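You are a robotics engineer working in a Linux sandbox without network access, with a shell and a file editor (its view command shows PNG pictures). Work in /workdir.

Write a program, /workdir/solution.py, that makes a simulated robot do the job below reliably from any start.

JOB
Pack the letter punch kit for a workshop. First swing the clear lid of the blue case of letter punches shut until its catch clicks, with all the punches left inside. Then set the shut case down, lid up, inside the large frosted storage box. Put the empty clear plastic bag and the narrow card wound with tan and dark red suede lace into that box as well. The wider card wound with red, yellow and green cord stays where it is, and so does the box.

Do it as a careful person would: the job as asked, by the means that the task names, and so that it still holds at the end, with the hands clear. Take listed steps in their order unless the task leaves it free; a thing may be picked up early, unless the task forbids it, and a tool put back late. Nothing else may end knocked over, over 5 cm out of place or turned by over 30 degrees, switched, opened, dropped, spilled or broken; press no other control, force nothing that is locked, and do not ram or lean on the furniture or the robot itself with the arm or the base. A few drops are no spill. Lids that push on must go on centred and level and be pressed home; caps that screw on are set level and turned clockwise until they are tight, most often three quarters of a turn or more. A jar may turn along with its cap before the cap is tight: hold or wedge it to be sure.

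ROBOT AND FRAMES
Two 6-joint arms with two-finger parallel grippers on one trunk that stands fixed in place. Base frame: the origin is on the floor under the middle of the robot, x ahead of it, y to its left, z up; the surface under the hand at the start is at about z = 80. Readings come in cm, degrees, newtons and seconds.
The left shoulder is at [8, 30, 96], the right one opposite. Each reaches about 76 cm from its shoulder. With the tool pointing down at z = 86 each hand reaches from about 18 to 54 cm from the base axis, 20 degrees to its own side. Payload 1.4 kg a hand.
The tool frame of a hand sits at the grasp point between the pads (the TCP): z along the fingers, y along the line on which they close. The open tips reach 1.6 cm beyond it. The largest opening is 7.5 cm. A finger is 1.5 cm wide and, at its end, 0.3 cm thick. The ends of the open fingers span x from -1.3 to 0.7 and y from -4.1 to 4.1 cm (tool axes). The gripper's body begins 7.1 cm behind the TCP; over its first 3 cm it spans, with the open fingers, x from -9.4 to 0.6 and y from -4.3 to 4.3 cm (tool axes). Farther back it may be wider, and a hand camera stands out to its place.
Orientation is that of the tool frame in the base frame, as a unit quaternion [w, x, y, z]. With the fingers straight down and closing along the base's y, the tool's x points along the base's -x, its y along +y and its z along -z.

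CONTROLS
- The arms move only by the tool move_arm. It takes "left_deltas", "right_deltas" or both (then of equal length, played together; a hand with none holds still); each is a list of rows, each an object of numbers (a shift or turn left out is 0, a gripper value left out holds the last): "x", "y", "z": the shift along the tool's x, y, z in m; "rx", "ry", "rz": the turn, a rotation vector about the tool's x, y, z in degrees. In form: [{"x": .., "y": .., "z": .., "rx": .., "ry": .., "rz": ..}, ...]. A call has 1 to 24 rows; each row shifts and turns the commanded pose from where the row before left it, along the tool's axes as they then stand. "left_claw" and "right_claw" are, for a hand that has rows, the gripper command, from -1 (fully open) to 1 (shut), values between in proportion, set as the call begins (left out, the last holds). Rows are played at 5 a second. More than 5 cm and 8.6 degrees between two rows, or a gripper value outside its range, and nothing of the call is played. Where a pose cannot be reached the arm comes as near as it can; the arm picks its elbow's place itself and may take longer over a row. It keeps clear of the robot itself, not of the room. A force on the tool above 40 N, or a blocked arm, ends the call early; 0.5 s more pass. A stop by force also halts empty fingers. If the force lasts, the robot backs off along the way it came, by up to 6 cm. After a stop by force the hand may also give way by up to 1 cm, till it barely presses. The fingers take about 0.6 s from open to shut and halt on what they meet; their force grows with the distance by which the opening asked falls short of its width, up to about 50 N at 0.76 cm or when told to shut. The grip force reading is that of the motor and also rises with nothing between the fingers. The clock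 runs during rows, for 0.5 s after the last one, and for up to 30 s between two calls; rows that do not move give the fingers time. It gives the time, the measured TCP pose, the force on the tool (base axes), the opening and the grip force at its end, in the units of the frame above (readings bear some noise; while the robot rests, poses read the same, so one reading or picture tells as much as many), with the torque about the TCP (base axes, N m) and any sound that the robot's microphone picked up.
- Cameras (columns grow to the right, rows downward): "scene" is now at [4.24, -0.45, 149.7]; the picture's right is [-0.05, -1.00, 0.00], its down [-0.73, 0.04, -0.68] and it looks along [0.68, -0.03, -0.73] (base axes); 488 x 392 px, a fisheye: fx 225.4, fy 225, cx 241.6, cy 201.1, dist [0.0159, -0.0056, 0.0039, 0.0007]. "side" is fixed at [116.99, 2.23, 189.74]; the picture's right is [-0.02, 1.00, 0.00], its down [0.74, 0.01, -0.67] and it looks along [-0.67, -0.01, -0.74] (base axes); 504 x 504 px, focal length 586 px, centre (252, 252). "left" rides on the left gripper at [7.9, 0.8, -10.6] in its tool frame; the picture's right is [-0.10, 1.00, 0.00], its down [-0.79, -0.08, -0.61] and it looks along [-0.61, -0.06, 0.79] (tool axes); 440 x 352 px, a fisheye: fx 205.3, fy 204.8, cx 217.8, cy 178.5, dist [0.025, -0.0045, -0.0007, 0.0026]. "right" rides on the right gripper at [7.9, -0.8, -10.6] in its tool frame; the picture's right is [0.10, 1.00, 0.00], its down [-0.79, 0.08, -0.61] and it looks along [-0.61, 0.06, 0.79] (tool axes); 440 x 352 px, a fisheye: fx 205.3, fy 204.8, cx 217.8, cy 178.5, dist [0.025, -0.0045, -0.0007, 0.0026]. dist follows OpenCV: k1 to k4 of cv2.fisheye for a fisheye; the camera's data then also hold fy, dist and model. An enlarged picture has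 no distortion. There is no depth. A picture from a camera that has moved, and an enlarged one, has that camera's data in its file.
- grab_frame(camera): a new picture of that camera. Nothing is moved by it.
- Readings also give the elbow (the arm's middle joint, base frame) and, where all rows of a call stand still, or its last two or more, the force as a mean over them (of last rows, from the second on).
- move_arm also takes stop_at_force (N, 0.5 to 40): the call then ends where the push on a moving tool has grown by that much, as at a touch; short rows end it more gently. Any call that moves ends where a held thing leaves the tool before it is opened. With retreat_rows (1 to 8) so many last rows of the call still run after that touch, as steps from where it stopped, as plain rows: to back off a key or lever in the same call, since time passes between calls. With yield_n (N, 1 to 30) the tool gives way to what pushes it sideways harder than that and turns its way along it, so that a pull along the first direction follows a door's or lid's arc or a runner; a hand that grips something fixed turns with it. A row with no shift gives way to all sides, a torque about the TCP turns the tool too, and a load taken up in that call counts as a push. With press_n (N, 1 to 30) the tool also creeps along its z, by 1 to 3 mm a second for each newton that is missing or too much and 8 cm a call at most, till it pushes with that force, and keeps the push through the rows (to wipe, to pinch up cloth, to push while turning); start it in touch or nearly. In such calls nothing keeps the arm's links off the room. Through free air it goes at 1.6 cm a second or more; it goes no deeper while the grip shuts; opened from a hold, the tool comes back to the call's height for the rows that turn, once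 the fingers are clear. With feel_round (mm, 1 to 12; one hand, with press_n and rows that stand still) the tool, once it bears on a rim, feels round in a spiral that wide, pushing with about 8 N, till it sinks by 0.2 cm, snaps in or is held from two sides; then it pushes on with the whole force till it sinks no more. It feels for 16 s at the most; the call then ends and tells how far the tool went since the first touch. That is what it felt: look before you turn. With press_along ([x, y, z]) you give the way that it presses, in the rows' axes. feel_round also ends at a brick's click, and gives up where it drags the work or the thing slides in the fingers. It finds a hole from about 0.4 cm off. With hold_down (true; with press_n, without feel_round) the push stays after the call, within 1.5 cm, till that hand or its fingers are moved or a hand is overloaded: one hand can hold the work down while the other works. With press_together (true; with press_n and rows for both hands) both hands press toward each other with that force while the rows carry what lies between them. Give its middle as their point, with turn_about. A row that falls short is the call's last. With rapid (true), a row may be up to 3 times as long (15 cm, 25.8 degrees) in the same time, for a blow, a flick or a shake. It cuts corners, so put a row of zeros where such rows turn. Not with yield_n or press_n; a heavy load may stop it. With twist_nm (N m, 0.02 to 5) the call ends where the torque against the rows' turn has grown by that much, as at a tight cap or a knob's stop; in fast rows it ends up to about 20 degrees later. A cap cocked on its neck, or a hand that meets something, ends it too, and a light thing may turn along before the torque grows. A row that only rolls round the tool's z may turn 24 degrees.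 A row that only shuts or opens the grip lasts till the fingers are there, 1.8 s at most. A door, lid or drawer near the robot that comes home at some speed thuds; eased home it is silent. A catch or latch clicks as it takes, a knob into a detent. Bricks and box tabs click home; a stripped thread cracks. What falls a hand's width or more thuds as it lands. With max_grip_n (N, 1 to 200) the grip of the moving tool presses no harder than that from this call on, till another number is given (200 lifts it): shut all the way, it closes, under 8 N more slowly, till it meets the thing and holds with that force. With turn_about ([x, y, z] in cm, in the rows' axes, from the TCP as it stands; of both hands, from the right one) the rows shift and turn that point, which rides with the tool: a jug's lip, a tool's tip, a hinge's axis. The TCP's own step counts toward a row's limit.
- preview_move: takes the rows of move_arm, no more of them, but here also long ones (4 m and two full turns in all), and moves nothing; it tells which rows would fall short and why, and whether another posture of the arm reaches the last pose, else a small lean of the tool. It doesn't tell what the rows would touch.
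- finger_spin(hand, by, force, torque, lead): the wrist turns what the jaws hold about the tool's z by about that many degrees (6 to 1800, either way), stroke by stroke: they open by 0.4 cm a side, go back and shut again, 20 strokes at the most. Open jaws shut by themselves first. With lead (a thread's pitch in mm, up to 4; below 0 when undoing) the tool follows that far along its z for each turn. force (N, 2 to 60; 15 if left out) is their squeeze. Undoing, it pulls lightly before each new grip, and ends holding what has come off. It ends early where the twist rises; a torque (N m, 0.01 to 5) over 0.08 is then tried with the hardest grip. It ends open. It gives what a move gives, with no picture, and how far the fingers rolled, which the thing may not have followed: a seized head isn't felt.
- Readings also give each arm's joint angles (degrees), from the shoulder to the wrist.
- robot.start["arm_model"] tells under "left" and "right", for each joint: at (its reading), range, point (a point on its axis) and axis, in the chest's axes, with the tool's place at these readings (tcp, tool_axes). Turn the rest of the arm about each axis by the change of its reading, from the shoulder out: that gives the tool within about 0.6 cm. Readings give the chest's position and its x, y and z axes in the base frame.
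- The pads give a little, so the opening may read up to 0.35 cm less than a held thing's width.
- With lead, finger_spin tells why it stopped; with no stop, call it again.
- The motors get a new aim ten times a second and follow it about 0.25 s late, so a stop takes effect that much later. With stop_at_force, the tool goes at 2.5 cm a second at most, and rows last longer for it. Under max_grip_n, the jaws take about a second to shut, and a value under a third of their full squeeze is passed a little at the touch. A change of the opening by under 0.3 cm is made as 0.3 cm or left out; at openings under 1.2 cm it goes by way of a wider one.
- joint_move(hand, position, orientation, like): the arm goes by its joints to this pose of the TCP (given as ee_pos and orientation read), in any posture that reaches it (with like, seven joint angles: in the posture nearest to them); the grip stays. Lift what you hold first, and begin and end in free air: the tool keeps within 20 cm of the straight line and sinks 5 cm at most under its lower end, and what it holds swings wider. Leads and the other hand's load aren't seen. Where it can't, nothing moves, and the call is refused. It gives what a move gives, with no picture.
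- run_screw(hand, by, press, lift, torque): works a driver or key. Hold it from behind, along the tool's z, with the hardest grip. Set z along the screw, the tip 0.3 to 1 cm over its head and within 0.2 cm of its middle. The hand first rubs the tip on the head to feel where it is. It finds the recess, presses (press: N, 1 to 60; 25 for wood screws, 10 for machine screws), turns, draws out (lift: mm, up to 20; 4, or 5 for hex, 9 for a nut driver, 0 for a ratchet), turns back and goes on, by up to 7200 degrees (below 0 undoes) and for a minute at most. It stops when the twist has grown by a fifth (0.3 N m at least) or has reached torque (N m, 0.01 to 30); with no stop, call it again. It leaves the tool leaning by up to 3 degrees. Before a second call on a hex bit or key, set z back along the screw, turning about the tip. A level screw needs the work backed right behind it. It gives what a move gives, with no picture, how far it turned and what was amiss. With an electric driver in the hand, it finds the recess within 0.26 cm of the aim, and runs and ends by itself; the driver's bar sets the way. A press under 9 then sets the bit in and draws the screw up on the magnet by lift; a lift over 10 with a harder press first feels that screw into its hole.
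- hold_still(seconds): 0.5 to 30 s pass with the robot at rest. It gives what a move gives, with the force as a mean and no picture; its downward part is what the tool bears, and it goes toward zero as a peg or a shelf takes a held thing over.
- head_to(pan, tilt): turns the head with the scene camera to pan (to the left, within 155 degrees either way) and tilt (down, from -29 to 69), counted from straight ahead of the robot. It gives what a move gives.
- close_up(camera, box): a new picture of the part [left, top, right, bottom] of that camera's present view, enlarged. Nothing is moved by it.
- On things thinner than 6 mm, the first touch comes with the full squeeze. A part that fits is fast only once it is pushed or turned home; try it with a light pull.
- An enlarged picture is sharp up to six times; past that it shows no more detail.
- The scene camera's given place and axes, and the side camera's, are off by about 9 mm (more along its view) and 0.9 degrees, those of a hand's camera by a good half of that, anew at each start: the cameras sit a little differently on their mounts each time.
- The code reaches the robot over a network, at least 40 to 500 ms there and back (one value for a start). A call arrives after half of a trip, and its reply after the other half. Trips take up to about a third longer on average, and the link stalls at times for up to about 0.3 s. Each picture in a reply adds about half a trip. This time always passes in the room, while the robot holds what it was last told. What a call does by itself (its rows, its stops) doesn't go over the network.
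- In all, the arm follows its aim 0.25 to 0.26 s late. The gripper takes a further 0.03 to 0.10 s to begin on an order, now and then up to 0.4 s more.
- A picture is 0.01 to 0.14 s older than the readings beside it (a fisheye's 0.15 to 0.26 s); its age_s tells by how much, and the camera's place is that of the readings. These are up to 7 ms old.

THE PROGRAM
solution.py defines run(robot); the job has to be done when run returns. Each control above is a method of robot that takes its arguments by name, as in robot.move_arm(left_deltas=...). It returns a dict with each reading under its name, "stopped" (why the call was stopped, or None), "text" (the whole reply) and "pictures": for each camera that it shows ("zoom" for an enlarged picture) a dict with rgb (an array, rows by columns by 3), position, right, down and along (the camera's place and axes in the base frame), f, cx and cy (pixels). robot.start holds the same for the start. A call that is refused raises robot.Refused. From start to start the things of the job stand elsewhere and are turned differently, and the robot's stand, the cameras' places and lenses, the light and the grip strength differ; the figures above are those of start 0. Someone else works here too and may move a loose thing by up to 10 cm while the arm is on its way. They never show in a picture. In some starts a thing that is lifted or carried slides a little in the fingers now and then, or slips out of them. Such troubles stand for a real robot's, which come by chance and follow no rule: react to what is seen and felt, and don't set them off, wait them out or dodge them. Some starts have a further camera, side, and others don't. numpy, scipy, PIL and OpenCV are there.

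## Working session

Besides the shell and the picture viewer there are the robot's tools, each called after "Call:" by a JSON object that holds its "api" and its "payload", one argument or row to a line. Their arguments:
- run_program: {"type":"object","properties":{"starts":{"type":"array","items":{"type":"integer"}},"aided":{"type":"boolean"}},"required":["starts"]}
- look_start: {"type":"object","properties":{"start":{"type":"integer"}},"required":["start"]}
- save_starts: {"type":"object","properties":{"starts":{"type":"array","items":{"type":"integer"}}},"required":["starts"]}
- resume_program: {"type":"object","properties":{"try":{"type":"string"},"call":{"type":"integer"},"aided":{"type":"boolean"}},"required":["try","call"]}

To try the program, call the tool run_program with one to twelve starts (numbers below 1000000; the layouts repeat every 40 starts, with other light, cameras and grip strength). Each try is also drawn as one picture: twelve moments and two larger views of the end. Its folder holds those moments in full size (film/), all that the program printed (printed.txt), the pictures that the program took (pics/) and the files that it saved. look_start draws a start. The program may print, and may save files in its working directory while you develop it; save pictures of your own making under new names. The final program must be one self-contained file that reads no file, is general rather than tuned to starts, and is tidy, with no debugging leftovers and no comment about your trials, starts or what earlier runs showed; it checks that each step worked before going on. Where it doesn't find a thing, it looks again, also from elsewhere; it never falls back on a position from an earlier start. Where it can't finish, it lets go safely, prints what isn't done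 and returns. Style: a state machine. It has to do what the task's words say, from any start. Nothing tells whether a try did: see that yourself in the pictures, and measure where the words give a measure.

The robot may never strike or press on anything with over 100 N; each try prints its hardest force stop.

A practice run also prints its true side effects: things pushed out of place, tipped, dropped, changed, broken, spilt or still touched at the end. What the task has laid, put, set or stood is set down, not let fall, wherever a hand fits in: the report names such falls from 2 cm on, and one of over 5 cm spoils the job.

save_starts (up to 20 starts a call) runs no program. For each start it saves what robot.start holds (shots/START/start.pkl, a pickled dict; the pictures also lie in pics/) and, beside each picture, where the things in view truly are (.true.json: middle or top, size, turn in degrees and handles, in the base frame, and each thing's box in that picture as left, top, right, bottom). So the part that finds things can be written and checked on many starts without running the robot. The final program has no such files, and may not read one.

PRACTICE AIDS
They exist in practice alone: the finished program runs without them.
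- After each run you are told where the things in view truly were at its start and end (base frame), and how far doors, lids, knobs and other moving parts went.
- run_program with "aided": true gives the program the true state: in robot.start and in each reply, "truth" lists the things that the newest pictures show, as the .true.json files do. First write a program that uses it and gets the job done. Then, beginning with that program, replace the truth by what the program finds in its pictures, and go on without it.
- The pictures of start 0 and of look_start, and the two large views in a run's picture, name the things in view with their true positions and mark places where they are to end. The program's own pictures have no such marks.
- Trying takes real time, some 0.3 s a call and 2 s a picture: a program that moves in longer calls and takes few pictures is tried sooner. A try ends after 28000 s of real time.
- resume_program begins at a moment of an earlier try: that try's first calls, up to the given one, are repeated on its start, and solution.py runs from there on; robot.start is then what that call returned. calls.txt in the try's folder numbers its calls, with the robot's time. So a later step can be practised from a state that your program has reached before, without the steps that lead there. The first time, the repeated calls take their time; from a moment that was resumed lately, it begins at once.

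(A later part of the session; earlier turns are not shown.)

```bash
cd /workdir/dev; cat src/a_geometry.py src/b_arm.py
```

```text
from collections import Counter
from dataclasses import dataclass, field, replace
from enum import Enum, auto

import cv2
import numpy as np
from scipy import ndimage, optimize
from scipy.spatial.transform import Rotation

# All lengths are in cm and all angles in degrees, in the base frame unless said otherwise.
TABLE_Z = 80.0
TRAVEL_Z = 96.0
BENCH_LOW, BENCH_HIGH = (20.0, -70.0), (66.0, 70.0)
UP = np.array([0.0, 0.0, 1.0])
FINGERS_DOWN = np.diag([-1.0, 1.0, -1.0])


# ---------------------------------------------------------------- geometry

def rot(vector):
    return Rotation.from_rotvec(vector, degrees=True).as_matrix()


def rotvec(matrix):
    return Rotation.from_matrix(matrix).as_rotvec(degrees=True)


def heading(yaw):
    return np.array([np.cos(np.radians(yaw)), np.sin(np.radians(yaw)), 0.0])


def azimuth(vector):
    return float(np.degrees(np.arctan2(vector[1], vector[0])))


def wrap(angle, period=360.0):
    return (angle + period / 2) % period - period / 2


def tool_axes(yaw, tilt=0.0):
    """Fingers down with the hand camera facing along yaw, then tipped forward by tilt."""
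    return rot(yaw * UP) @ rot([0.0, -tilt, 0.0]) @ FINGERS_DOWN


@dataclass
class Pose:
    p: np.ndarray
    R: np.ndarray = field(default_factory=lambda: np.eye(3))

    @staticmethod
    def flat(x, y, z, yaw):
        return Pose(np.array([x, y, z], float), rot(yaw * UP))

    @property
    def yaw(self):
        return azimuth(self.R[:, 0])

    @property
    def slope(self):
        return float(np.degrees(np.arccos(np.clip(self.R[2, 2], -1, 1))))

    def __call__(self, points):
        return np.asarray(points, float) @ self.R.T + self.p

    def __matmul__(self, other):
        return Pose(self(other.p), self.R @ other.R)

    def inverse(self):
        return Pose(-self.R.T @ self.p, self.R.T)

    def moved(self, shift, turn=(0.0, 0.0, 0.0)):
        return Pose(self.p + shift, rot(turn) @ self.R)

    def toward(self, other, share):
        return self.moved(share * (other.p - self.p), share * rotvec(other.R @ self.R.T))


# ---------------------------------------------------------------- arms

class Kinematics:
    """A base turn, three parallel pitch joints, a side swing and a roll."""

    def __init__(self, model, chest):
        used = [i for i, axis in enumerate(model["axis"]) if any(axis)]
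        self.at = np.array(model["at"])[used]
        self.low, self.high = np.array(model["range"])[used].T
        self.points = np.array(model["point"])[used] + chest
        self.axes = np.array(model["axis"])[used]
        self.axes /= np.linalg.norm(self.axes, axis=1, keepdims=True)
        self.tool = Pose(np.array(model["tcp"]) + chest,
                         Rotation.from_matrix(np.array(model["tool_axes"]).T).as_matrix())
        self.base = self.points[0]
        wrist = self.points[5] + self.axes[5] * ((self.points[4] - self.points[5]) @ self.axes[5])
        self.wrist = self.tool.inverse()(wrist)
        bearing, hand, swing, roll, centre = self._split(self.tool.p, self.tool.R)
        outward = heading(np.degrees(bearing))
        shoulder, elbow, joint = [(q - self.base) @ outward + 1j * q[2] for q in self.points[1:4]]
        self.shoulder = shoulder
        self.lengths = np.abs([elbow - shoulder, joint - elbow, centre - joint])
        self.signs = np.sign([self.axes[0, 2], 1, 1, 1, self.axes[4] @ outward,
                              self.axes[5] @ self.tool.R[:, 2]])
        self.offsets = self.at - self.signs * self._angles(self.tool.p, self.tool.R)

    def _split(self, p, R):
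        wrist = p + R @ self.wrist - self.base * [1, 1, 0]
        bearing = np.arctan2(wrist[..., 1], wrist[..., 0])
        c, s = np.cos(bearing)[..., None], np.sin(bearing)[..., None]
        out, side = c * R[..., 0, :] + s * R[..., 1, :], c * R[..., 1, :] - s * R[..., 0, :]
        hand = np.arctan2(R[..., 2, 2], out[..., 2])
        hand = np.where(hand > np.pi / 2, hand - 2 * np.pi, hand)
        centre = np.hypot(wrist[..., 0], wrist[..., 1]) + 1j * wrist[..., 2]
        return bearing, hand, np.arcsin(np.clip(side[..., 2], -1, 1)), np.arctan2(side[..., 0], side[..., 1]), centre

    def _angles(self, p, R):
        bearing, hand, swing, roll, centre = self._split(p, R)
        upper, fore, last = self.lengths
        span = centre - last * np.exp(1j * hand) - self.shoulder
        cosine = (np.abs(span) ** 2 - upper ** 2 - fore ** 2) / (2 * upper * fore)
        bend = np.arccos(np.clip(cosine, -1, 1))
        lift = np.angle(span) + np.arctan2(fore * np.sin(bend), upper + fore * np.cos(bend))
        return np.degrees(np.stack([bearing, -lift, bend, lift - bend - hand, swing, roll], -1))

    def joints(self, p, R):
        return self.offsets + self.signs * self._angles(p, R)

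    def margin(self, p, R):
        """Degrees that the joint nearest to a limit (or to a stretched elbow) has left."""
        q = self.joints(p, R)
        room = np.minimum(q - self.low, self.high - q)
        room[..., 2] = np.minimum(room[..., 2], self._angles(p, R)[..., 2] - 12.0)
        return room.min(-1)

    def pose(self, joints):
        chain = Pose(np.zeros(3))
        for axis, point, angle in zip(self.axes, self.points, joints - self.at):
            turn = rot(axis * angle)
            chain = chain @ Pose(point - turn @ point, turn)
        return chain @ self.tool

    def leaned(self, pose, angle):
        """The pose with the fingers tipped away from the arm's base."""
        return pose.moved(0.0, angle * heading(azimuth(pose.p - self.base) - 90))

    def least_lean(self, pose, room=5.0, headroom=0.0):
        angles = np.arange(0.0, 62.0, 2.0)
        turns = rot(angles[:, None] * heading(azimuth(pose.p - self.base) - 90))
        fits = np.flatnonzero(self.margin(pose.p + headroom * UP, turns @ pose.R) >= room)
        return angles[fits[0]] if fits.size else None


class Link:
    """The robot's controls together with the latest readings."""

    def __init__(self, robot):
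        self.robot = robot
        self.readings = robot.start
        self.clicks = 0

    def call(self, control, **arguments):
        reply = getattr(self.robot, control)(**arguments)
        if "clock" in reply:
            self.readings = reply
            self.clicks += any(line.startswith("heard") and "click" in line
                               for line in reply["text"].splitlines())
        return reply

    def picture(self, camera, box=None):
        if box is None:
            return Picture.read(self.call("grab_frame", camera=camera)["pictures"][camera])
        return Picture.read(self.call("close_up", camera=camera, box=box)["pictures"]["zoom"])


class Hand:
    def __init__(self, link, side):
        self.link, self.side = link, side
        self.sign = 1 if side == "left" else -1
        self.arm = Kinematics(link.readings["arm_model"][side], np.array(link.readings["chest position"]))
        self.aim = self.pose
        self.droop = np.zeros((2, 3))
        self.rest = self.tucked(95.0 * self.sign)

    @property
    def pose(self):
        w, x, y, z = self.link.readings[self.side + "_orientation"]
        return Pose(np.array(self.link.readings[self.side + "_ee_pos"]),
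                    Rotation.from_quat([x, y, z, w]).as_matrix())

    @property
    def width(self):
        return self.link.readings[self.side + "_width"]

    def tucked(self, bearing):
        """A pose close to the shoulder, in which the arm can turn without sweeping the bench."""
        return Pose(self.arm.base * [1, 1, 0] + 24 * heading(bearing) + 99 * UP, tool_axes(bearing))

    def _play(self, poses, still, **options):
        rows = []
        for pose in poses:
            step = self.aim.inverse() @ pose
            rows.append(dict(zip(("x", "y", "z", "rx", "ry", "rz"), map(float, [*step.p / 100, *rotvec(step.R)]))))
            self.aim = pose
        reply = self.link.call("move_arm", **{self.side + "_deltas": rows + [{}] * still}, **options)
        if reply["stopped"]:
            self.aim = self.pose
        return not reply["stopped"]

    def follow(self, poses, speed=4.0, still=0, **options):
        """Go through the poses, easing in and out; speed is in cm a row. False if stopped."""
        way = [self.aim, *poses]
        costs = [max(np.linalg.norm(b.p - a.p) / speed,
                     np.linalg.norm(rotvec(b.R @ a.R.T)) / min(7.5, 3.5 * speed), 1e-6)
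                 for a, b in zip(way, way[1:])]
        marks = np.r_[0.0, np.cumsum(costs)]
        calls = int(np.ceil(marks[-1] / 18))
        count = int(np.ceil(marks[-1] / calls + 1.6))
        pace = np.minimum(1.0, 0.4 * np.minimum(np.arange(1, count + 1), np.arange(count, 0, -1)))
        for call in range(calls):
            places = np.interp((call + np.cumsum(pace) / pace.sum()) * marks[-1] / calls, marks, range(len(way)))
            legs = np.minimum(places.astype(int), len(way) - 2)
            steps = [way[i].toward(way[i + 1], place - i) for i, place in zip(legs, places)]
            if not self._play(steps, still, **options):
                return False
        return True

    def grip(self, opening, force=200):
        claw = float(np.clip(1 - opening / 3.75, -1, 1))
        self._play([], 6, **{self.side + "_claw": claw, "max_grip_n": force})
        return self.width

    def column(self, start, height, headroom=0.0):
        """Poses straight up from start, leaning outward just as much as the reach needs."""
        poses, lean = [], 0.0
        for z in np.linspace(start.p[2], height, int(abs(height - start.p[2]) / 1.5) + 2)[1:]:
            pose = Pose(np.r_[start.p[:2], z], start.R)
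            lean = max(lean, self.arm.least_lean(pose, headroom=headroom) or 0.0)
            poses.append(self.arm.leaned(pose, lean))
        return poses

    def rise(self, height, **options):
        return self.aim.p[2] > height - 0.3 or self.follow(self.column(self.aim, height), **options)

    def swing(self, start, goal):
        """Poses from start to goal by the joints, never sagging between the two."""
        first, last = (self.arm.joints(pose.p, pose.R) for pose in (start, goal))
        poses = []
        for share in np.linspace(0, 1, 12)[1:-1]:
            pose = self.arm.pose(first + share * (last - first))
            pose.p[2] = start.p[2] + share * (goal.p[2] - start.p[2])
            poses.append(pose)
        return poses + [goal]

    def travel(self, goal):
        """Go to a pose at travelling height; to and from the side of the robot the arm stays tucked."""
        self.rise(TRAVEL_Z)
        if self.aim is self.rest or goal is self.rest:
            outer = self.aim if goal is self.rest else goal
            bearing = min(self.sign * azimuth(outer.p - self.arm.base), 30.0) * self.sign
            corner = self.tucked(bearing)
            way = self.swing(self.aim, corner) + self.swing(corner, goal)
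        else:
            way = self.swing(self.aim, goal)
        return self.follow(way, still=1)

    def park(self):
        if self.aim is not self.rest and self.travel(self.rest):
            self.aim = self.rest

    def nudge(self, goal, gain=0.5):
        """Go to goal, allowing for a running mean of how far the soft arm rests from its aim."""
        pose = self.pose
        self.droop += gain * (np.array([pose.p - self.aim.p, rotvec(pose.R @ self.aim.R.T)]) - self.droop)
        return self.follow([goal.moved(*-self.droop)], speed=1.5, still=1)

    def settle(self, goal, tolerance):
        """Nudge till the hand is within tolerance across its fingers' closing line, and near in the rest."""
        for gain in (0.8, 0.5, 0.5, 0.5):
            miss = goal.p - self.pose.p
            if abs(miss @ goal.R[:, 1]) < tolerance and np.linalg.norm(miss) < tolerance + 0.4:
                break
            if not self.nudge(goal, gain):
                break

    @property
    def lag(self):
        """How far the hand stands above its aim: it grows as the hand comes to bear on something."""
        return self.pose.p[2] - self.aim.p[2]

    def lower(self, goal):
        """Sink to goal in corrected steps, or till the hand comes to bear; gives the height that is left."""
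        start = self.pose.p[2]
        for z in np.linspace(start, goal.p[2], int(abs(start - goal.p[2]) / 1.1) + 2)[1:]:
            if not self.nudge(goal.moved((z - goal.p[2]) * UP), 0.35) or self.lag > 1.8:
                break
        return self.pose.p[2] - goal.p[2]

    def touch_down(self, lowest):
        """Sink till the hand stands still and bears a little on what is under it; False if it meets nothing."""
        while self.pose.p[2] > lowest:
            before = self.pose.p[2]
            if not self.follow([self.aim.moved(-0.7 * UP)], speed=1.0, still=1):
                return True
            if self.lag > 2.2 or (self.lag > 0.9 and before - self.pose.p[2] < 0.2):
                return True
        return False
```

```bash
cd /workdir/dev; cat src/c_picture.py src/d_things.py
```

```text
# ---------------------------------------------------------------- pictures

@dataclass
class Picture:
    rgb: np.ndarray
    camera: Pose
    focal: np.ndarray
    centre: np.ndarray
    fisheye: list

    @staticmethod
    def read(data):
        axes = Rotation.from_matrix(np.array([data["right"], data["down"], data["along"]]).T).as_matrix()
        return Picture(data["rgb"].astype(np.float32), Pose(np.array(data["position"]), axes),
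                       np.array([data["f"], data.get("fy", data["f"])]), np.array([data["cx"], data["cy"]]),
                       data["dist"] if data.get("model") == "fisheye" else None)

    def project(self, points):
        local = self.camera.inverse()(points)
        if self.fisheye is None:
            return self.centre + self.focal * local[..., :2] / np.maximum(local[..., 2:], 1e-3)
        radius = np.maximum(np.linalg.norm(local[..., :2], axis=-1, keepdims=True), 1e-9)
        angle = np.minimum(np.arctan2(radius, local[..., 2:]), 1.5)
        bent = angle * np.polyval([*self.fisheye[::-1], 1.0], angle ** 2)
        return self.centre + self.focal * local[..., :2] * bent / radius

    def sample(self, points):
        """Colours at a two-dimensional array of points; not a number outside the picture."""
        pixels = self.project(points).astype(np.float32)
        return cv2.remap(self.rgb, pixels, None, cv2.INTER_LINEAR, borderValue=(np.nan,) * 4)

    def blurred(self, sigma):
        return replace(self, rgb=cv2.GaussianBlur(self.rgb, (0, 0), sigma))


def polyline(corners, spacing=1.2):
    corners = np.array(corners, float)
    return np.vstack([np.linspace(a, b, int(np.linalg.norm(b - a) / spacing) + 2)
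                      for a, b in zip(corners, corners[1:])])


def edge(start, end, bright, spacing=0.4):
    """Points along a straight edge, each with the direction to its bright side and that of the edge."""
    points = polyline([start, end], spacing)
    along = (points[-1] - points[0]) / np.linalg.norm(points[-1] - points[0])
    normal = bright - along * (along @ bright)
    return np.stack(np.broadcast_arrays(points, normal / np.linalg.norm(normal), along), 1)


def fit_edges(picture, pose, edges, tone, reaches, doubt, smear=0.0):
    """Move a model's edges onto those of the picture; gives the pose and the share of points that agree.

    tone turns colours into brightness, reaches are the search widths of the rounds, doubt is how far
    the pose may be off in three shifts and three turns, and smear averages along the edges.
    """
    points, normals, tangents = edges.transpose(1, 0, 2)
    doubt, change = np.array(doubt, float), np.zeros(6)

    def moved(amounts):
        return pose.moved(amounts[:3] * doubt[:3], amounts[3:] * doubt[3:])

    for reach in reaches:
        now = moved(change)
        offsets = np.linspace(-reach, reach, 33)
        lines = points[:, None] + offsets[:, None] * normals[:, None]
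        profile = np.mean([tone(picture.sample(now(lines + shift * tangents[:, None])))
                           for shift in np.linspace(-smear, smear, 7 if smear else 1)], axis=0)
        slope = np.nan_to_num(ndimage.gaussian_filter1d(profile, 1.5, axis=1, order=1, mode="nearest"))
        peak = np.maximum(slope - 0.6 * slope.max(1, keepdims=True), 0) ** 2
        peak *= np.abs(np.arange(33) - slope.argmax(1)[:, None]) <= 3
        found = peak @ offsets / np.maximum(peak.sum(1), 1e-12)
        strength = np.clip(slope.max(1) / (np.percentile(slope.max(1), 60) + 1e-9), 0, 1)
        target = picture.project(now(points + found[:, None] * normals))
        along = picture.project(now(points + 0.05 * tangents)) - picture.project(now(points))
        across = along[:, ::-1] * [1, -1] / (np.linalg.norm(along, axis=1, keepdims=True) + 1e-9)
        scale = np.abs(((picture.project(now(points + normals * reach / 6))
                         - picture.project(now(points))) * across).sum(1)) + 0.2

        def misses(amounts):
            return ((picture.project(moved(amounts)(points)) - target) * across).sum(1) / scale

        weight = strength
        for _ in range(4):
            change = optimize.least_squares(lambda amounts: np.r_[weight * misses(amounts), amounts], change,
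                                            method="lm", max_nfev=30).x
            weight = strength / np.sqrt(1 + misses(change) ** 2) ** 1.5
    return moved(change), float(np.mean((np.abs(misses(change)) < 1.5) & (strength > 0.25)))


def tones(rgb):
    """Brightness and two measures of hue; a colour cast only adds a constant to each."""
    r, g, b = np.moveaxis(np.log(np.asarray(rgb, np.float32) + 20), -1, 0)
    return np.stack([(r + g + b) / 3, r - b, 2 * (r - g)], -1)


def grid(low, high, cell, z):
    x, y = np.meshgrid(*(np.arange(a, b + cell / 2, cell) for a, b in zip(low[:2], high[:2])), indexing="ij")
    return np.stack([x, y, np.full_like(x, z)], -1)


def top_view(picture, points):
    """The tones of a picture at a grid of points, smoothed to the grid's cell."""
    middle = points[len(points) // 2, points.shape[1] // 2]
    cell = picture.focal[0] * (points[1, 0, 0] - points[0, 0, 0]) / np.linalg.norm(middle - picture.camera.p)
    return tones(picture.blurred(0.4 * cell).sample(points))


def peaks(scores, spacing, count):
    """The best cells of a stack of score maps, each the best of its neighbourhood, with their layers."""
    best, layers = np.max(scores, 0), np.argmax(scores, 0)
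    cells = np.argwhere(best == ndimage.maximum_filter(best, spacing))
    cells = cells[np.argsort(-best[tuple(cells.T)])[:count]]
    return [(tuple(cell), layers[tuple(cell)]) for cell in cells]


class Look:
    """A thing seen from above, made of level patches (x0, x1, y0, y1, z, colour); later ones cover earlier."""

    def __init__(self, *patches):
        bounds = np.array([patch[:4] for patch in patches])
        points = grid(bounds[:, ::2].min(0) + 0.1, bounds[:, 1::2].max(0), 0.2, np.nan).reshape(-1, 3)
        colours = np.zeros_like(points)
        for x0, x1, y0, y1, z, colour in patches:
            covered = ((points[:, :2] >= (x0, y0)) & (points[:, :2] < (x1, y1))).all(1)
            points[covered, 2], colours[covered] = z, colour
        used = np.isfinite(points[:, 2])
        self.points, self.tones = points[used], tones(colours[used])
        self.tones -= self.tones.mean(0)
        self.z = float(np.median(self.points[:, 2]))

    def search(self, picture, low, high, floor, count=1, cell=0.5):
        """The places between two corners that are most like the thing, each the best of its neighbourhood."""
        reach = int(np.linalg.norm(self.points[:, :2], axis=1).max() / cell) + 8
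        points = grid(np.subtract(low[:2], reach * cell), np.add(high[:2], reach * cell), cell, floor + self.z)
        image = top_view(picture, points)
        image = np.nan_to_num(image - np.nanmedian(image, axis=(0, 1)))
        ray = points.mean((0, 1)) - picture.camera.p
        yaws, scores = np.arange(0, 360, 8), []
        for yaw in yaws:
            turned = self.points @ rot(yaw * UP).T
            flat = turned[:, :2] - (turned[:, 2:] - self.z) * np.clip(ray[:2] / ray[2], -1, 1)
            cells = tuple(np.clip(np.round(flat / cell).astype(int) + reach, 0, 2 * reach).T)
            weight, pattern = np.zeros((2 * reach + 1,) * 2), np.zeros((2 * reach + 1,) * 2 + (3,))
            np.add.at(weight, cells, 1.0)
            np.add.at(pattern, cells, self.tones)
            agree = sum(cv2.filter2D(image[..., i], -1, pattern[..., i]) for i in range(3))
            spread = (cv2.filter2D((image ** 2).sum(-1), -1, weight)
                      - (cv2.filter2D(image, -1, weight) ** 2).sum(-1) / weight.sum())
            scores.append(self.correlation(agree, spread)[reach:-reach, reach:-reach])
        points = points[reach:-reach, reach:-reach]
        return [Pose.flat(*points[place][:2], floor, yaws[turn]) for place, turn in peaks(scores, 16, count)]

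    def correlation(self, agree, spread):
        power = (self.tones ** 2).sum()
        return agree / np.sqrt((np.maximum(spread, 0) + 0.05 * power) * power)

    def refine(self, picture, pose):
        """The correlation and the pose after shifting and turning it in its own plane to fit best."""
        smooth = picture.blurred(0.15 * picture.focal[0] / np.linalg.norm(pose.p - picture.camera.p))

        def moved(change):
            return pose @ Pose.flat(change[0], change[1], 0.0, 8 * change[2])

        def misfit(change):
            seen = tones(smooth.sample(moved(change)(self.points)[None]))[0]
            seen = np.nan_to_num(seen - np.nan_to_num(seen).sum(0) / max(np.isfinite(seen[:, 0]).sum(), 1))
            return -self.correlation((seen * self.tones).sum(), (seen ** 2).sum())

        fit = climb(misfit, 3, 0.5)
        return -float(fit.fun), moved(fit.x)


def climb(misfit, count, step):
    return optimize.minimize(misfit, np.zeros(count), method="Nelder-Mead", options=dict(
        initial_simplex=step * (np.vstack([np.zeros(count), np.eye(count)]) - 0.25), xatol=0.02, fatol=1e-3))


# ---------------------------------------------------------------- what the things look like

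WOOD = (200, 160, 105)
X, Y = np.eye(3)[:2]

# The case: x points to its hinge, and the label on its shut lid has a white part and a dark band.
LID_TOP = 5.65
LABEL_X, LABEL_Y = (-3.26, 1.19, 3.13), (-4.45, 7.37)
SHUT_CASE = Look((-3.0, 3.0, -7.6, 0.0, 4.6, (65, 65, 62)), (3.0, 4.4, -4.0, 7.0, LID_TOP, WOOD),
                 (*LABEL_X[:2], *LABEL_Y, LID_TOP, (240, 230, 200)), (*LABEL_X[1:], *LABEL_Y, LID_TOP, (55, 53, 48)))
OPEN_CASE = Look((-6.0, 5.0, -10.0, 10.0, 1.8, WOOD), (-4.0, 3.6, -8.4, 8.4, 1.8, (55, 58, 60)),
                 (6.7, 8.2, -4.4, 7.3, 9.0, (240, 230, 200)))
LABEL_EDGES = np.vstack(
    [edge((x, LABEL_Y[0] + 0.4, LID_TOP), (x, LABEL_Y[1] - 0.4, LID_TOP), bright)
     for x, bright in zip(LABEL_X, (X, -X, X))]
    + [edge((LABEL_X[0] + 0.3, y, LID_TOP), (LABEL_X[1] - 0.3, y, LID_TOP), bright, 0.2)
       for y, bright in zip(LABEL_Y, (Y, -Y))])

# The narrow card: dark red, tan and black lace, then a grey tab with a pale label toward its y.
LACE_CARD = Look((-4.2, 4.2, -6.4, 6.4, 1.4, WOOD), (-2.9, 2.9, -5.3, 5.3, 1.2, (80, 76, 60)),
                 (-1.3, 1.7, 1.2, 3.9, 1.2, (170, 160, 130)), (-3.0, 3.0, -4.9, -3.0, 2.1, (85, 45, 35)),
                 (-3.0, 3.0, -3.0, -0.7, 2.2, (165, 120, 75)), (-3.0, 3.0, -0.7, 0.8, 2.1, (65, 55, 42)))

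# The outline of the open fingers as a hand camera sees them, in the tool frame.
FINGER_EDGES = np.vstack([part for side in (1, -1) for part in (
    edge((0.6, side * 4.13, 1.2), (0.6, side * 4.54, -1.0), side * Y, 0.2),
    edge((0.6, side * 4.54, -1.0), (0.6, side * 5.38, -3.0), side * Y, 0.2),
    edge((-1.16, side * 3.75, 0.8), (-3.07, side * 3.75, -2.0), -side * Y, 0.2),
    edge((0.6, side * 3.8, 1.65), (0.6, side * 3.98, 1.65), UP, 0.03))])


def warmth(rgb):
    return np.log(np.maximum(2 * rgb[..., 0] - rgb[..., 2], 1) + 8)


def whiteness(rgb):
    return np.sqrt(rgb @ np.float32([0.2, 0.2, 0.6]))


def label_pose(picture, case):
    """The pose of the shut case in all six freedoms, and the share of the label's edges that is seen."""
    middle = np.array([0.0, np.mean(LABEL_Y), LID_TOP])
    edges = LABEL_EDGES - [middle, np.zeros(3), np.zeros(3)]
    pose, agreement = fit_edges(picture, case @ Pose(middle), edges, whiteness,
                                (1.0, 0.7, 0.4, 0.2, 0.15), (1, 1, 1, 4, 4, 4))
    return agreement, pose @ Pose(-middle)


class BoxOutline:
    """The frosted box in a picture: its walls darken what is behind them; its rim and bottom edge are pale."""

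    RIM = np.array([8.7, 16.35, 10.25])
    BOTTOM = np.array([8.02, 15.55, 0.15])

    def __init__(self, picture, near, width):
        self.width = width
        blur = 0.25 * width * picture.focal[0] / np.linalg.norm(near - picture.camera.p)
        self.picture = replace(picture, rgb=tones(picture.rgb)).blurred(max(blur, 0.6))
        rows = []
        for across, along in ((0, 1), (1, 0)):
            for side in (1, -1):
                for share in np.linspace(-1, 1, int(self.BOTTOM[along] / (1.6 * width ** 2)) + 1):
                    place = np.ones(3)
                    place[across], place[along] = side, share * (1 - 2 / self.BOTTOM[along])
                    outward, wall = side * np.eye(3)[across], (self.RIM - self.BOTTOM) * place
                    rows += [(self.RIM * place, outward, -wall), (self.BOTTOM * place, outward, wall)]
        self.lines = np.array(rows).transpose(1, 0, 2)

    def scores(self, places, R):
        offsets, outward, wall = self.lines @ R.T
        points = places[:, None] + offsets
        ray = points - self.picture.camera.p
        wall_side = (wall * outward).sum(-1) - wall[:, 2] * (ray * outward).sum(-1) / ray[..., 2]
        inner, middle, outer = (self.picture.sample(points + k * self.width * outward) for k in (-1, 0, 1))
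        darker, paler, _ = np.moveaxis(inner - outer, -1, 0)
        step = np.tanh(darker / 0.04) * np.clip(wall_side / (1.5 * self.width), -1, 1)
        ridge = np.tanh((((inner + outer) / 2 - middle)[..., 1] - 0.3 * np.abs(paler)) / 0.03)
        faint = np.exp(-(darker / 0.4) ** 2 - (paler / 0.2) ** 2)
        return np.nan_to_num((step + ridge) * faint).mean(-1) / 2

    def search(self, low, high, yaws, count=1):
        points = grid(low, high, self.width, TABLE_Z)
        scores = [self.scores(points.reshape(-1, 3), rot(yaw * UP)).reshape(points.shape[:2]) for yaw in yaws]
        return [Pose.flat(*points[cell], yaws[turn]) for cell, turn in peaks(scores, 5, count)]

    def refine(self, pose, tilts):
        """The score and the pose that fits best; the distance, and the slope if tilts, are left free."""
        ray = pose.p + 5 * UP - self.picture.camera.p

        def moved(change):
            turn = np.r_[change[4:] if tilts else (0, 0), change[3]]
            return pose.moved(np.r_[change[:2], 0] + 2 * change[2] * ray / ray[2], 4 * turn)

        def misfit(change):
            return 0.005 * (change[2:] ** 2).sum() - self.scores(moved(change).p[None], moved(change).R)[0]

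        fit = climb(misfit, 6 if tilts else 4, 0.5)
        return -float(fit.fun), moved(fit.x)


def find_bag(picture, low, high, floor, allowed=None):
    """The score and place of the patch that is paler, but not much brighter or darker, than all around it."""
    cell, reach = 0.5, 20
    points = grid(np.subtract(low[:2], reach * cell), np.add(high[:2], reach * cell), cell, floor + 1.5)
    image = top_view(picture, points)
    core = ndimage.median_filter(np.nan_to_num(image, nan=9.0), (9, 9, 1))
    ring = [np.round(18.5 * heading(yaw)[:2]).astype(int) for yaw in range(0, 360, 15)]
    around = np.array([np.roll(image, -offset, (0, 1)) for offset in ring])
    darker, paler, _ = np.moveaxis(around - core, -1, 0)
    votes = np.nan_to_num(np.tanh(paler / 0.08) * np.exp(-(darker / 0.25) ** 2 - (paler / 0.5) ** 4))
    scores = ndimage.gaussian_filter(votes.mean(0), 1.5)
    if allowed is not None:
        scores *= allowed(points)
    (cell, _), = peaks([scores[reach:-reach, reach:-reach]], 5, 1)
    cell = tuple(np.add(cell, reach))
    contrast = np.nan_to_num(np.nanmedian(paler[(..., *cell)]))
    alike = (np.abs(image - core[cell])[..., :2] < (0.25, max(0.5 * contrast, 0.02))).all(-1)
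    place = points[cell]
    for _ in range(4):
        patch = alike & (np.linalg.norm(points - place, axis=-1) < 7.5)
        place = points[patch].mean(0) if patch.any() else place
    return float(scores[cell]), Pose.flat(*place[:2], floor, 0.0)


def bare_top(picture):
    """A test of whether points lie well inside the bare wood of the table."""
    cell = 0.5
    points = grid(BENCH_LOW, BENCH_HIGH, cell, TABLE_Z)
    image = top_view(picture, points)
    wood = np.nanmedian(image[(np.abs(points[..., :2] - (42, 10)) < (9, 30)).all(-1)], axis=0)
    bare = ndimage.binary_closing((np.abs(image - wood) < (0.25, 0.11, 0.12)).all(-1), iterations=2)
    room = cell * ndimage.distance_transform_edt(bare)

    def is_bare(places):
        return ndimage.map_coordinates(room, ((places[:, :2] - BENCH_LOW) / cell).T, order=0) > 2.0

    return is_bare
```

```bash
cd /workdir/dev; cat src/e_plan.py src/f_eyes.py
```

```text
# ---------------------------------------------------------------- planning

# Box: origin under its middle, y along its length. Half sizes are (across, along).
BOX_RIM_Z = 10.5
BOX_FLOOR_Z = 0.3
BOX_INNER_FLOOR = np.array([7.6, 15.2])
BOX_INNER_RIM = np.array([8.2, 15.9])
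BOX_OUTER_RIM = np.array([8.65, 16.4])


@dataclass
class Kind:
    """How a thing is handled. Its origin lies under its middle and y runs along its length."""
    name: str
    half: tuple        # half width and half length
    height: float
    grip_z: float      # height of the grasp point over its underside
    grip_y: tuple      # grasp places along its length, the best first
    widths: tuple      # openings that show it to be in the fingers
    force: float
    slack: float       # how far off the middle the open fingers may come down
    release: float     # opening that lets it go
    drop_z: float      # height of the grasp point over the support when it is let go
    carry_z: float     # height of the grasp point in transit
    sag: float         # how far its weight pulls the hand down

    def grasps(self):
        """Tool poses in the thing's frame, each with a cost."""
        rolls = (0, -7, 7) if self.sag == 0 else (0,)
        return [(Pose(np.array([0.0, y, self.grip_z]), rot([0, roll, 0]) @ tool_axes(yaw, tilt)),
                 0.1 * abs(y - self.grip_y[0]) + 0.006 * abs(tilt - 15) + 0.08 * abs(roll))
                for y in self.grip_y for yaw in (90, -90) for tilt in range(-5, 45, 5) for roll in rolls]


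CASE = Kind("case", (3.7, 8.5), 5.65, 3.3, (0.0, -0.8, 0.8), (6.6, 7.4), 200, 0.1, 7.5, 3.3, 96.5, 2.0)
BAG = Kind("bag", (6.0, 6.0), 4.0, 2.0, (0.0,), (0.05, 1.5), 200, 1.0, 4.0, 3.6, 100.0, 0.0)
CARD = Kind("card", (3.2, 5.6), 2.4, 1.9, (-1.0, 0.0, -2.0), (5.2, 6.8), 12, 0.2, 7.2, 1.9, 96.0, 0.0)
KINDS = (CASE, BAG, CARD)


def hand_outline(opening):
    """Points on the outside of the fingers, body and camera, in the tool frame."""
    inner = opening / 2
    one_side = polyline([(0.8, inner + 0.3, 1.6), (0.5, inner + 2.7, -5.3), (0.5, inner + 2.7, -6.4),
                         (-9.9, inner + 2.5, -6.4), (-9.9, inner + 2.5, -5.2), (-5.5, inner + 2.0, -3.8),
                         (-0.4, inner + 0.3, 1.6)], 1.6)
    one_side = np.vstack([one_side, [(-9.4, 4.3, -10.0), (0.6, 4.3, -10.0)]])
    camera = np.array([8.7, 0.0, -11.8]) + np.vstack([np.eye(3), -np.eye(3)]) * [1.8, 2.2, 1.8]
    return np.vstack([one_side, one_side * [1, -1, 1], camera, polyline([(-1, 0, -11.4), (7, 0, -11.2)], 2.0),
                      polyline([(-9.4, 0, -7), (-9.4, 0, -13), (-7.3, 0, -20)], 3.0)])


def outside(points, half):
    """Signed distance from a rectangle round the origin, measured along its axes."""
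    return (np.abs(points[..., :2]) - half).max(-1)


@dataclass
class Bench:
    """What was seen last: the box, the things by name, and where the top is bare."""
    box: Pose = None
    things: dict = field(default_factory=dict)
    lid_shut: bool = False
    is_bare: object = None

    def in_box(self, pose):
        return outside(self.box.inverse()(pose.p), BOX_INNER_FLOOR) < 0 and pose.p[2] < TABLE_Z + BOX_RIM_Z

    def clearance(self, points, inside, without=None):
        """Least distance of each set of points from the box, the table and the case."""
        local = self.box.inverse()(points)
        if inside:
            share = np.clip(local[..., 2:] / BOX_RIM_Z, 0, 1)
            wall = -outside(local, BOX_INNER_FLOOR + share * (BOX_INNER_RIM - BOX_INNER_FLOOR))
        else:
            wall = outside(local, BOX_OUTER_RIM)
        gap = np.maximum(wall, local[..., 2] - BOX_RIM_Z)
        if without is not CASE and CASE.name in self.things:
            local = self.things[CASE.name].inverse()(points)
            gap = np.minimum(gap, np.maximum(outside(local, CASE.half), local[..., 2] - CASE.height))
        return gap.min(-1)


@dataclass
class Transfer:
    kind: Kind
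    hand: Hand
    grasp: Pose
    source: Pose
    target: Pose
    into_box: bool
    pick: Pose = None     # the tool's pose at the source, as the hand's camera shows it
    shift: Pose = field(default_factory=lambda: Pose(np.zeros(3)))  # from the survey's terms to the hand's


class Planner:
    """Chooses hand, grasp and place. A score is about the least clearance in cm; reach counts alike."""

    GOOD = 0.9
    USABLE = 0.2

    def __init__(self, hands):
        self.hands = hands

    def lid_sweep(self, case, lid_down):
        """The hand and the poses that swing the lid down (or only press it, if it is down)."""
        tips = case([(x, 3.0, z) for x, z in LID_WAY[-1 if lid_down else 0:]])
        options = []
        for hand in self.hands:
            bearing = azimuth(tips[0] - hand.arm.base)
            for roll in (0, -45, 45, -90, 90):
                for lean in range(15, 60, 5):
                    R = hand.arm.leaned(Pose(tips[0], tool_axes(bearing + roll)), lean).R
                    way = tips - R @ FINGERTIP
                    room = hand.arm.margin(np.vstack([way, way[-1] - 4 * UP]), np.array([R] * (len(way) + 1))).min()
                    camera = (R @ [8.7, 0.0, -11.8])[2] - 6.0
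                    score = min(room / 6, camera, 1.5) - 0.02 * lean - 0.004 * abs(roll) - 0.004 * abs(bearing)
                    options.append((score, hand, [Pose(p, R) for p in way]))
        return max(options, key=lambda option: option[0])[1:]

    @staticmethod
    def reach(hand, kind, p, R, straight):
        arm = hand.arm
        low = np.minimum(arm.margin(p, R), arm.margin(p + straight * UP, R))
        top = p * [1, 1, 0] + (kind.carry_z + kind.sag) * UP
        out = (p - arm.base) * [1, 1, 0]
        axis = np.cross(out / np.linalg.norm(out, axis=-1, keepdims=True), UP)
        high = np.max([arm.margin(top, rot(lean * axis) @ R) for lean in (0, 12, 24)], axis=0)
        return np.minimum(low, high + 3) / 6

    def scores(self, bench, kind, hand, places, picking, inside):
        """Score of each grasp (columns) with the thing at each of the places (rows)."""
        grasps = kind.grasps()
        lift = 0.0 if picking else kind.drop_z - kind.grip_z
        p = np.vstack([place([g.p for g, _ in grasps]) for place in places]) + lift * UP
        R = np.vstack([place.R @ np.array([g.R for g, _ in grasps]) for place in places])
        straight = kind.height - kind.grip_z + 3.0 if picking else 3.0 + kind.sag
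        score = np.minimum(self.reach(hand, kind, p, R, straight), 2.0)
        some = score > -0.5
        points = hand_outline(7.5 if picking else kind.release) @ R[some].transpose(0, 2, 1) + p[some, None]
        score[some] = np.minimum(score[some], bench.clearance(points, inside, kind))
        return score.reshape(len(places), -1) - [cost for _, cost in grasps]

    @staticmethod
    def box_places(bench, kind):
        """Places in the box with a cost each: the case at one end, the rest in the room that it leaves."""
        box = bench.box
        if kind is CASE:
            along = BOX_INNER_FLOOR[1] - CASE.half[1] - 0.5
            return [(box @ Pose.flat(0, end * along, BOX_FLOOR_Z, yaw + skew), 0.1 * abs(skew))
                    for end in (1, -1) for yaw in (0, 180) for skew in (0, -6, 6)]
        case = bench.things[CASE.name]
        middle = box.inverse()(case.p)[1]
        end = -np.sign(middle) or 1.0
        near, far = end * middle + CASE.half[1], BOX_INNER_FLOOR[1] + 0.2
        places = []
        if far - near > 2 * CARD.half[1] or kind is BAG:
            shifts, skews = ((0.0, -1.0), (0, -15, 15)) if kind is BAG else ((0.0,), (0, -5, 5))
            places = [(box @ Pose.flat(0, end * ((near + far) / 2 + shift), BOX_FLOOR_Z, yaw + skew),
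                       0.01 * abs(skew) + 0.1 * abs(shift))
                      for shift in shifts for yaw in (0, 180) for skew in skews]
        return places + [(case @ Pose.flat(0, 0, CASE.height, yaw), 1.6) for yaw in (0, 180)]

    def box_scores(self, bench, kind, hand):
        places, costs = zip(*self.box_places(bench, kind))
        return places, self.scores(bench, kind, hand, places, False, True) - np.array(costs)[:, None]

    def room_left(self, bench, case_place):
        """How well the card could be put in after the case has gone to this place."""
        later = Bench(bench.box, {CASE.name: case_place})
        return max(self.box_scores(later, CARD, hand)[1].max() for hand in self.hands)

    @staticmethod
    def table_places(bench, kind):
        """Free places on the table where a thing may be passed on or gripped anew."""
        outline = polyline(np.array([(1, 1), (1, -1), (-1, -1), (-1, 1), (1, 1), (-1, -1)]) * kind.half, 2.0)
        outline = np.c_[outline, np.zeros(len(outline))]
        own = bench.things[kind.name].inverse()
        places = []
        for x in np.arange(28.0, 52.0, 3.0):
            for y in np.arange(-21.0, 22.0, 3.0):
                for yaw in range(0, 360 if kind is CARD else 180, 15):
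                    place = Pose.flat(x, y, TABLE_Z, yaw)
                    points = place(outline)
                    if outside(bench.box.inverse()(points), BOX_OUTER_RIM).min() < 2.5:
                        continue
                    others = [(k, bench.things[k.name]) for k in KINDS if k is not kind and k.name in bench.things]
                    if any(outside(pose.inverse()(points), k.half).min() < 1.5 for k, pose in others):
                        continue
                    if (bench.is_bare(points) | (outside(own(points), kind.half) < 2.5)).all():
                        places.append(place)
        return places

    def plan(self, bench, kind):
        """The next transfer of the thing: into the box if one hand can do that well, else to a better place."""
        source = bench.things[kind.name]
        sources = [source.moved(0, yaw * UP) for yaw in (range(0, 180, 15) if kind is BAG else (0,))]
        grasps = [grasp for grasp, _ in kind.grasps()]
        picks, puts, options = {}, {}, []
        for hand in self.hands:
            picks[hand] = self.scores(bench, kind, hand, sources, True, bench.in_box(source))
            places, put = self.box_scores(bench, kind, hand)
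            if kind is CASE:
                put = np.minimum(put, [[self.room_left(bench, place) + 0.3] for place in places])
            puts[hand] = put.max(0)
            options.append(self.best(kind, hand, grasps, sources, picks[hand], places, put, True))
        score, transfer = max(options, key=lambda option: option[0])
        places = self.table_places(bench, kind) if score < self.GOOD else []
        if places:
            onward = np.max([np.minimum(self.scores(bench, kind, hand, places, True, False), puts[hand]).max(1)
                             for hand in self.hands], axis=0)
            useful = np.flatnonzero(onward > max(onward.max() - 0.3, score + 0.3))
            places = [places[i] for i in useful]
            way = np.array([0.004 * np.linalg.norm(place.p - source.p) for place in places])
            for hand in self.hands if places else ():
                put = np.minimum(self.scores(bench, kind, hand, places, False, False), onward[useful, None] - 0.3)
                options.append(self.best(kind, hand, grasps, sources, picks[hand], places, put - way[:, None], False))
            score, transfer = max(options, key=lambda option: option[0])
        self.score = score
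        return transfer if score > self.USABLE else None

    @staticmethod
    def best(kind, hand, grasps, sources, pick, places, put, into_box):
        first, second = pick.max(0), put.max(0)
        both = np.minimum(first, second)
        g = np.argmax(both + 0.1 * (first + second))
        return both[g], Transfer(kind, hand, grasps[g], sources[pick[:, g].argmax()],
                                 places[put[:, g].argmax()], into_box)


# ---------------------------------------------------------------- looking

class Camera:
    def __init__(self, link, name):
        self.link, self.name = link, name
        self.lens = None

    def placed(self, picture):
        return picture

    def whole(self):
        self.lens = self.link.picture(self.name)
        return self.placed(self.lens)

    def zoom(self, pose, half, height):
        """An enlarged picture of a block that stands at pose."""
        block = [(x, y, z) for x in (-half[0], half[0]) for y in (-half[1], half[1]) for z in (0, height)]
        pixels = self.placed(self.lens).project(pose(block))
        size = np.array(self.lens.rgb.shape[1::-1])
        low = np.clip(pixels.min(0), 0, size - 24)
        high = np.clip(pixels.max(0), low + 24, size)
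        return self.placed(self.link.picture(self.name, [int(value) for value in (*low, *high)]))


class HandCamera(Camera):
    def __init__(self, hand):
        super().__init__(hand.link, hand.side)
        self.hand = hand
        self.mount = None

    def placed(self, picture):
        return picture if self.mount is None else replace(picture, camera=self.hand.pose @ self.mount)

    def calibrate(self):
        """Find how the camera truly sits on the hand, from the outline of the open fingers."""
        self.mount = self.hand.pose.inverse() @ self.whole().camera
        picture = self.zoom(self.hand.pose @ Pose(np.array([-1.0, 0.0, -2.0])), (1.5, 5.6), 4.5)
        fingers, _ = fit_edges(replace(picture, camera=self.mount), Pose(np.zeros(3)), FINGER_EDGES, warmth,
                               (0.9, 0.5, 0.25, 0.15), (0.4, 0.4, 0.4, 0.6, 0.6, 0.6))
        self.mount = fingers.inverse() @ self.mount


def levelled(pose, pivot):
    """A pose seen from a hand, turned about the grasp point so that the hand's own lean drops out."""
    axis = np.cross(pose.R[:, 2], UP)
    turn = rot(pose.slope * axis / max(np.linalg.norm(axis), 1e-9))
    return Pose(pivot + turn @ (pose.p - pivot), turn @ pose.R)


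def seated(pose, picture, floor):
    """A pose slid along the line of sight till it stands on the floor."""
    ray = pose.p + 4 * UP - picture.camera.p
    return pose.moved(ray * (floor - pose.p[2]) / ray[2])


def match(look, picture, guess, reach):
    """The score and pose of the best likeness within reach of a guess."""
    return look.refine(picture, look.search(picture, guess.p - reach, guess.p + reach, guess.p[2])[0])


def match_box(picture, guess, tilts):
    start, = BoxOutline(picture, guess.p, 0.8).search(guess.p - 4.0, guess.p + 4.0, guess.yaw + np.arange(-8, 9, 2))
    return BoxOutline(picture, guess.p, 0.55).refine(start, tilts)


class Eyes:
    def __init__(self, link, hands):
        self.scene = Camera(link, "scene")
        self.on = {hand: HandCamera(hand) for hand in hands}

    def survey(self, camera, before):
        """The bench as one camera shows it; things that it does not show are left out."""
        view = camera.whole()
        bench = Bench(self.box(camera, view, before.box), is_bare=bare_top(view))
        if bench.box is None:
            return bench
        case, bench.lid_shut = self.case(camera, view)
        found = {CASE.name: case, CARD.name: self.card(camera, view)}
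        bench.things = {name: pose for name, pose in found.items() if pose is not None}
        bag = self.bag(view, bench)
        if bag is not None:
            bench.things[BAG.name] = bag
        return bench

    @staticmethod
    def box(camera, view, last):
        outline = BoxOutline(view, np.array([42.0, 0.0, 85.0]), 1.2)
        if last is None:
            guesses = outline.search(BENCH_LOW, BENCH_HIGH, np.arange(-90, 90, 5), 2)
        else:
            guesses = [last, *outline.search(last.p - 12, last.p + 12, last.yaw + np.arange(-30, 31, 5))]
        for guess in guesses:
            picture = camera.zoom(guess, BOX_OUTER_RIM + 3, BOX_RIM_Z)
            score, pose = match_box(picture, guess, False)
            note("box", score, pose)
            if score > 0.3:
                return seated(pose, picture, TABLE_Z)
        return None

    @staticmethod
    def case(camera, view):
        """The pose of the case, and whether its lid is down."""
        rough = [look.refine(view, look.search(view, BENCH_LOW, BENCH_HIGH, TABLE_Z)[0])
                 for look in (OPEN_CASE, SHUT_CASE)]
        guess = max(rough, key=lambda fit: fit[0])[1]
        picture = camera.zoom(guess, (11, 11), 9)
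        open_score, open_pose = match(OPEN_CASE, picture, guess, 4)
        shut_score, shut_pose = match(SHUT_CASE, picture, guess, 4)
        agreement, _ = label_pose(picture, shut_pose)
        note("case", open_score, open_pose, shut_score, shut_pose, agreement, _)
        if shut_score > 0.6 and agreement > 0.45:
            return shut_pose, True
        return (open_pose if open_score > 0.55 else None), False

    @staticmethod
    def card(camera, view):
        for guess in LACE_CARD.search(view, BENCH_LOW, BENCH_HIGH, TABLE_Z, 2):
            score, pose = match(LACE_CARD, camera.zoom(guess, (9, 9), 2), guess, 2)
            note("card", score, pose)
            if score > 0.55:
                return pose
        return None

    @staticmethod
    def bag(view, bench):
        def free(points):
            clear = outside(bench.box.inverse()(points), BOX_OUTER_RIM) > 0
            for kind in (CASE, CARD):
                if kind.name in bench.things:
                    clear &= outside(bench.things[kind.name].inverse()(points), kind.half) > 0
            return clear

        score, pose = find_bag(view, BENCH_LOW, BENCH_HIGH, TABLE_Z, free)
        note("bag", score, pose)
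        return pose if score > 0.62 else None

    def from_hand(self, hand, kind, guess, look=None):
        """Where the hand's camera shows a thing, or None if it is not near the guess."""
        camera = self.on[hand]
        if kind is BAG:
            score, pose = find_bag(camera.whole(), guess.p - 4, guess.p + 4, guess.p[2])
            note("hand bag", score, pose)
            return Pose(pose.p, guess.R) if score > 0.3 else None
        picture = camera.zoom(guess, np.add(kind.half, 2.5), kind.height)
        score, pose = match(look or (SHUT_CASE if kind is CASE else LACE_CARD), picture, guess, 3.5)
        note("hand " + kind.name, score, pose)
        if score < 0.45:
            return None
        if kind is CASE and look is None:
            agreement, pose = label_pose(picture, pose)
            note("hand label", agreement, pose)
            return pose if agreement > 0.45 else None
        return pose

    def box_from_hand(self, hand, guess):
        picture = self.on[hand].whole()
        score, pose = match_box(picture, guess, True)
        note("hand box", score, pose)
        return levelled(pose, hand.pose.p) if score > 0.2 else None

    def held(self, hand, kind, grasp):
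        """The tool's pose in the frame of the thing that it holds, as the hand's camera shows it."""
        guess = hand.pose @ grasp.inverse()
        picture = self.on[hand].zoom(guess.moved(kind.height * guess.R[:, 2]), np.subtract(kind.half, (0, 1.5)), 0)
        if kind is CASE:
            score, pose = SHUT_CASE.refine(picture, guess)
            agreement, pose = label_pose(picture, pose)
            note("held case", score, agreement, guess.inverse() @ pose)
            return pose.inverse() @ hand.pose if agreement > 0.45 else grasp
        if kind is CARD:
            score, pose = LACE_CARD.refine(picture, guess)
            note("held card", score, guess.inverse() @ pose)
        return grasp
```

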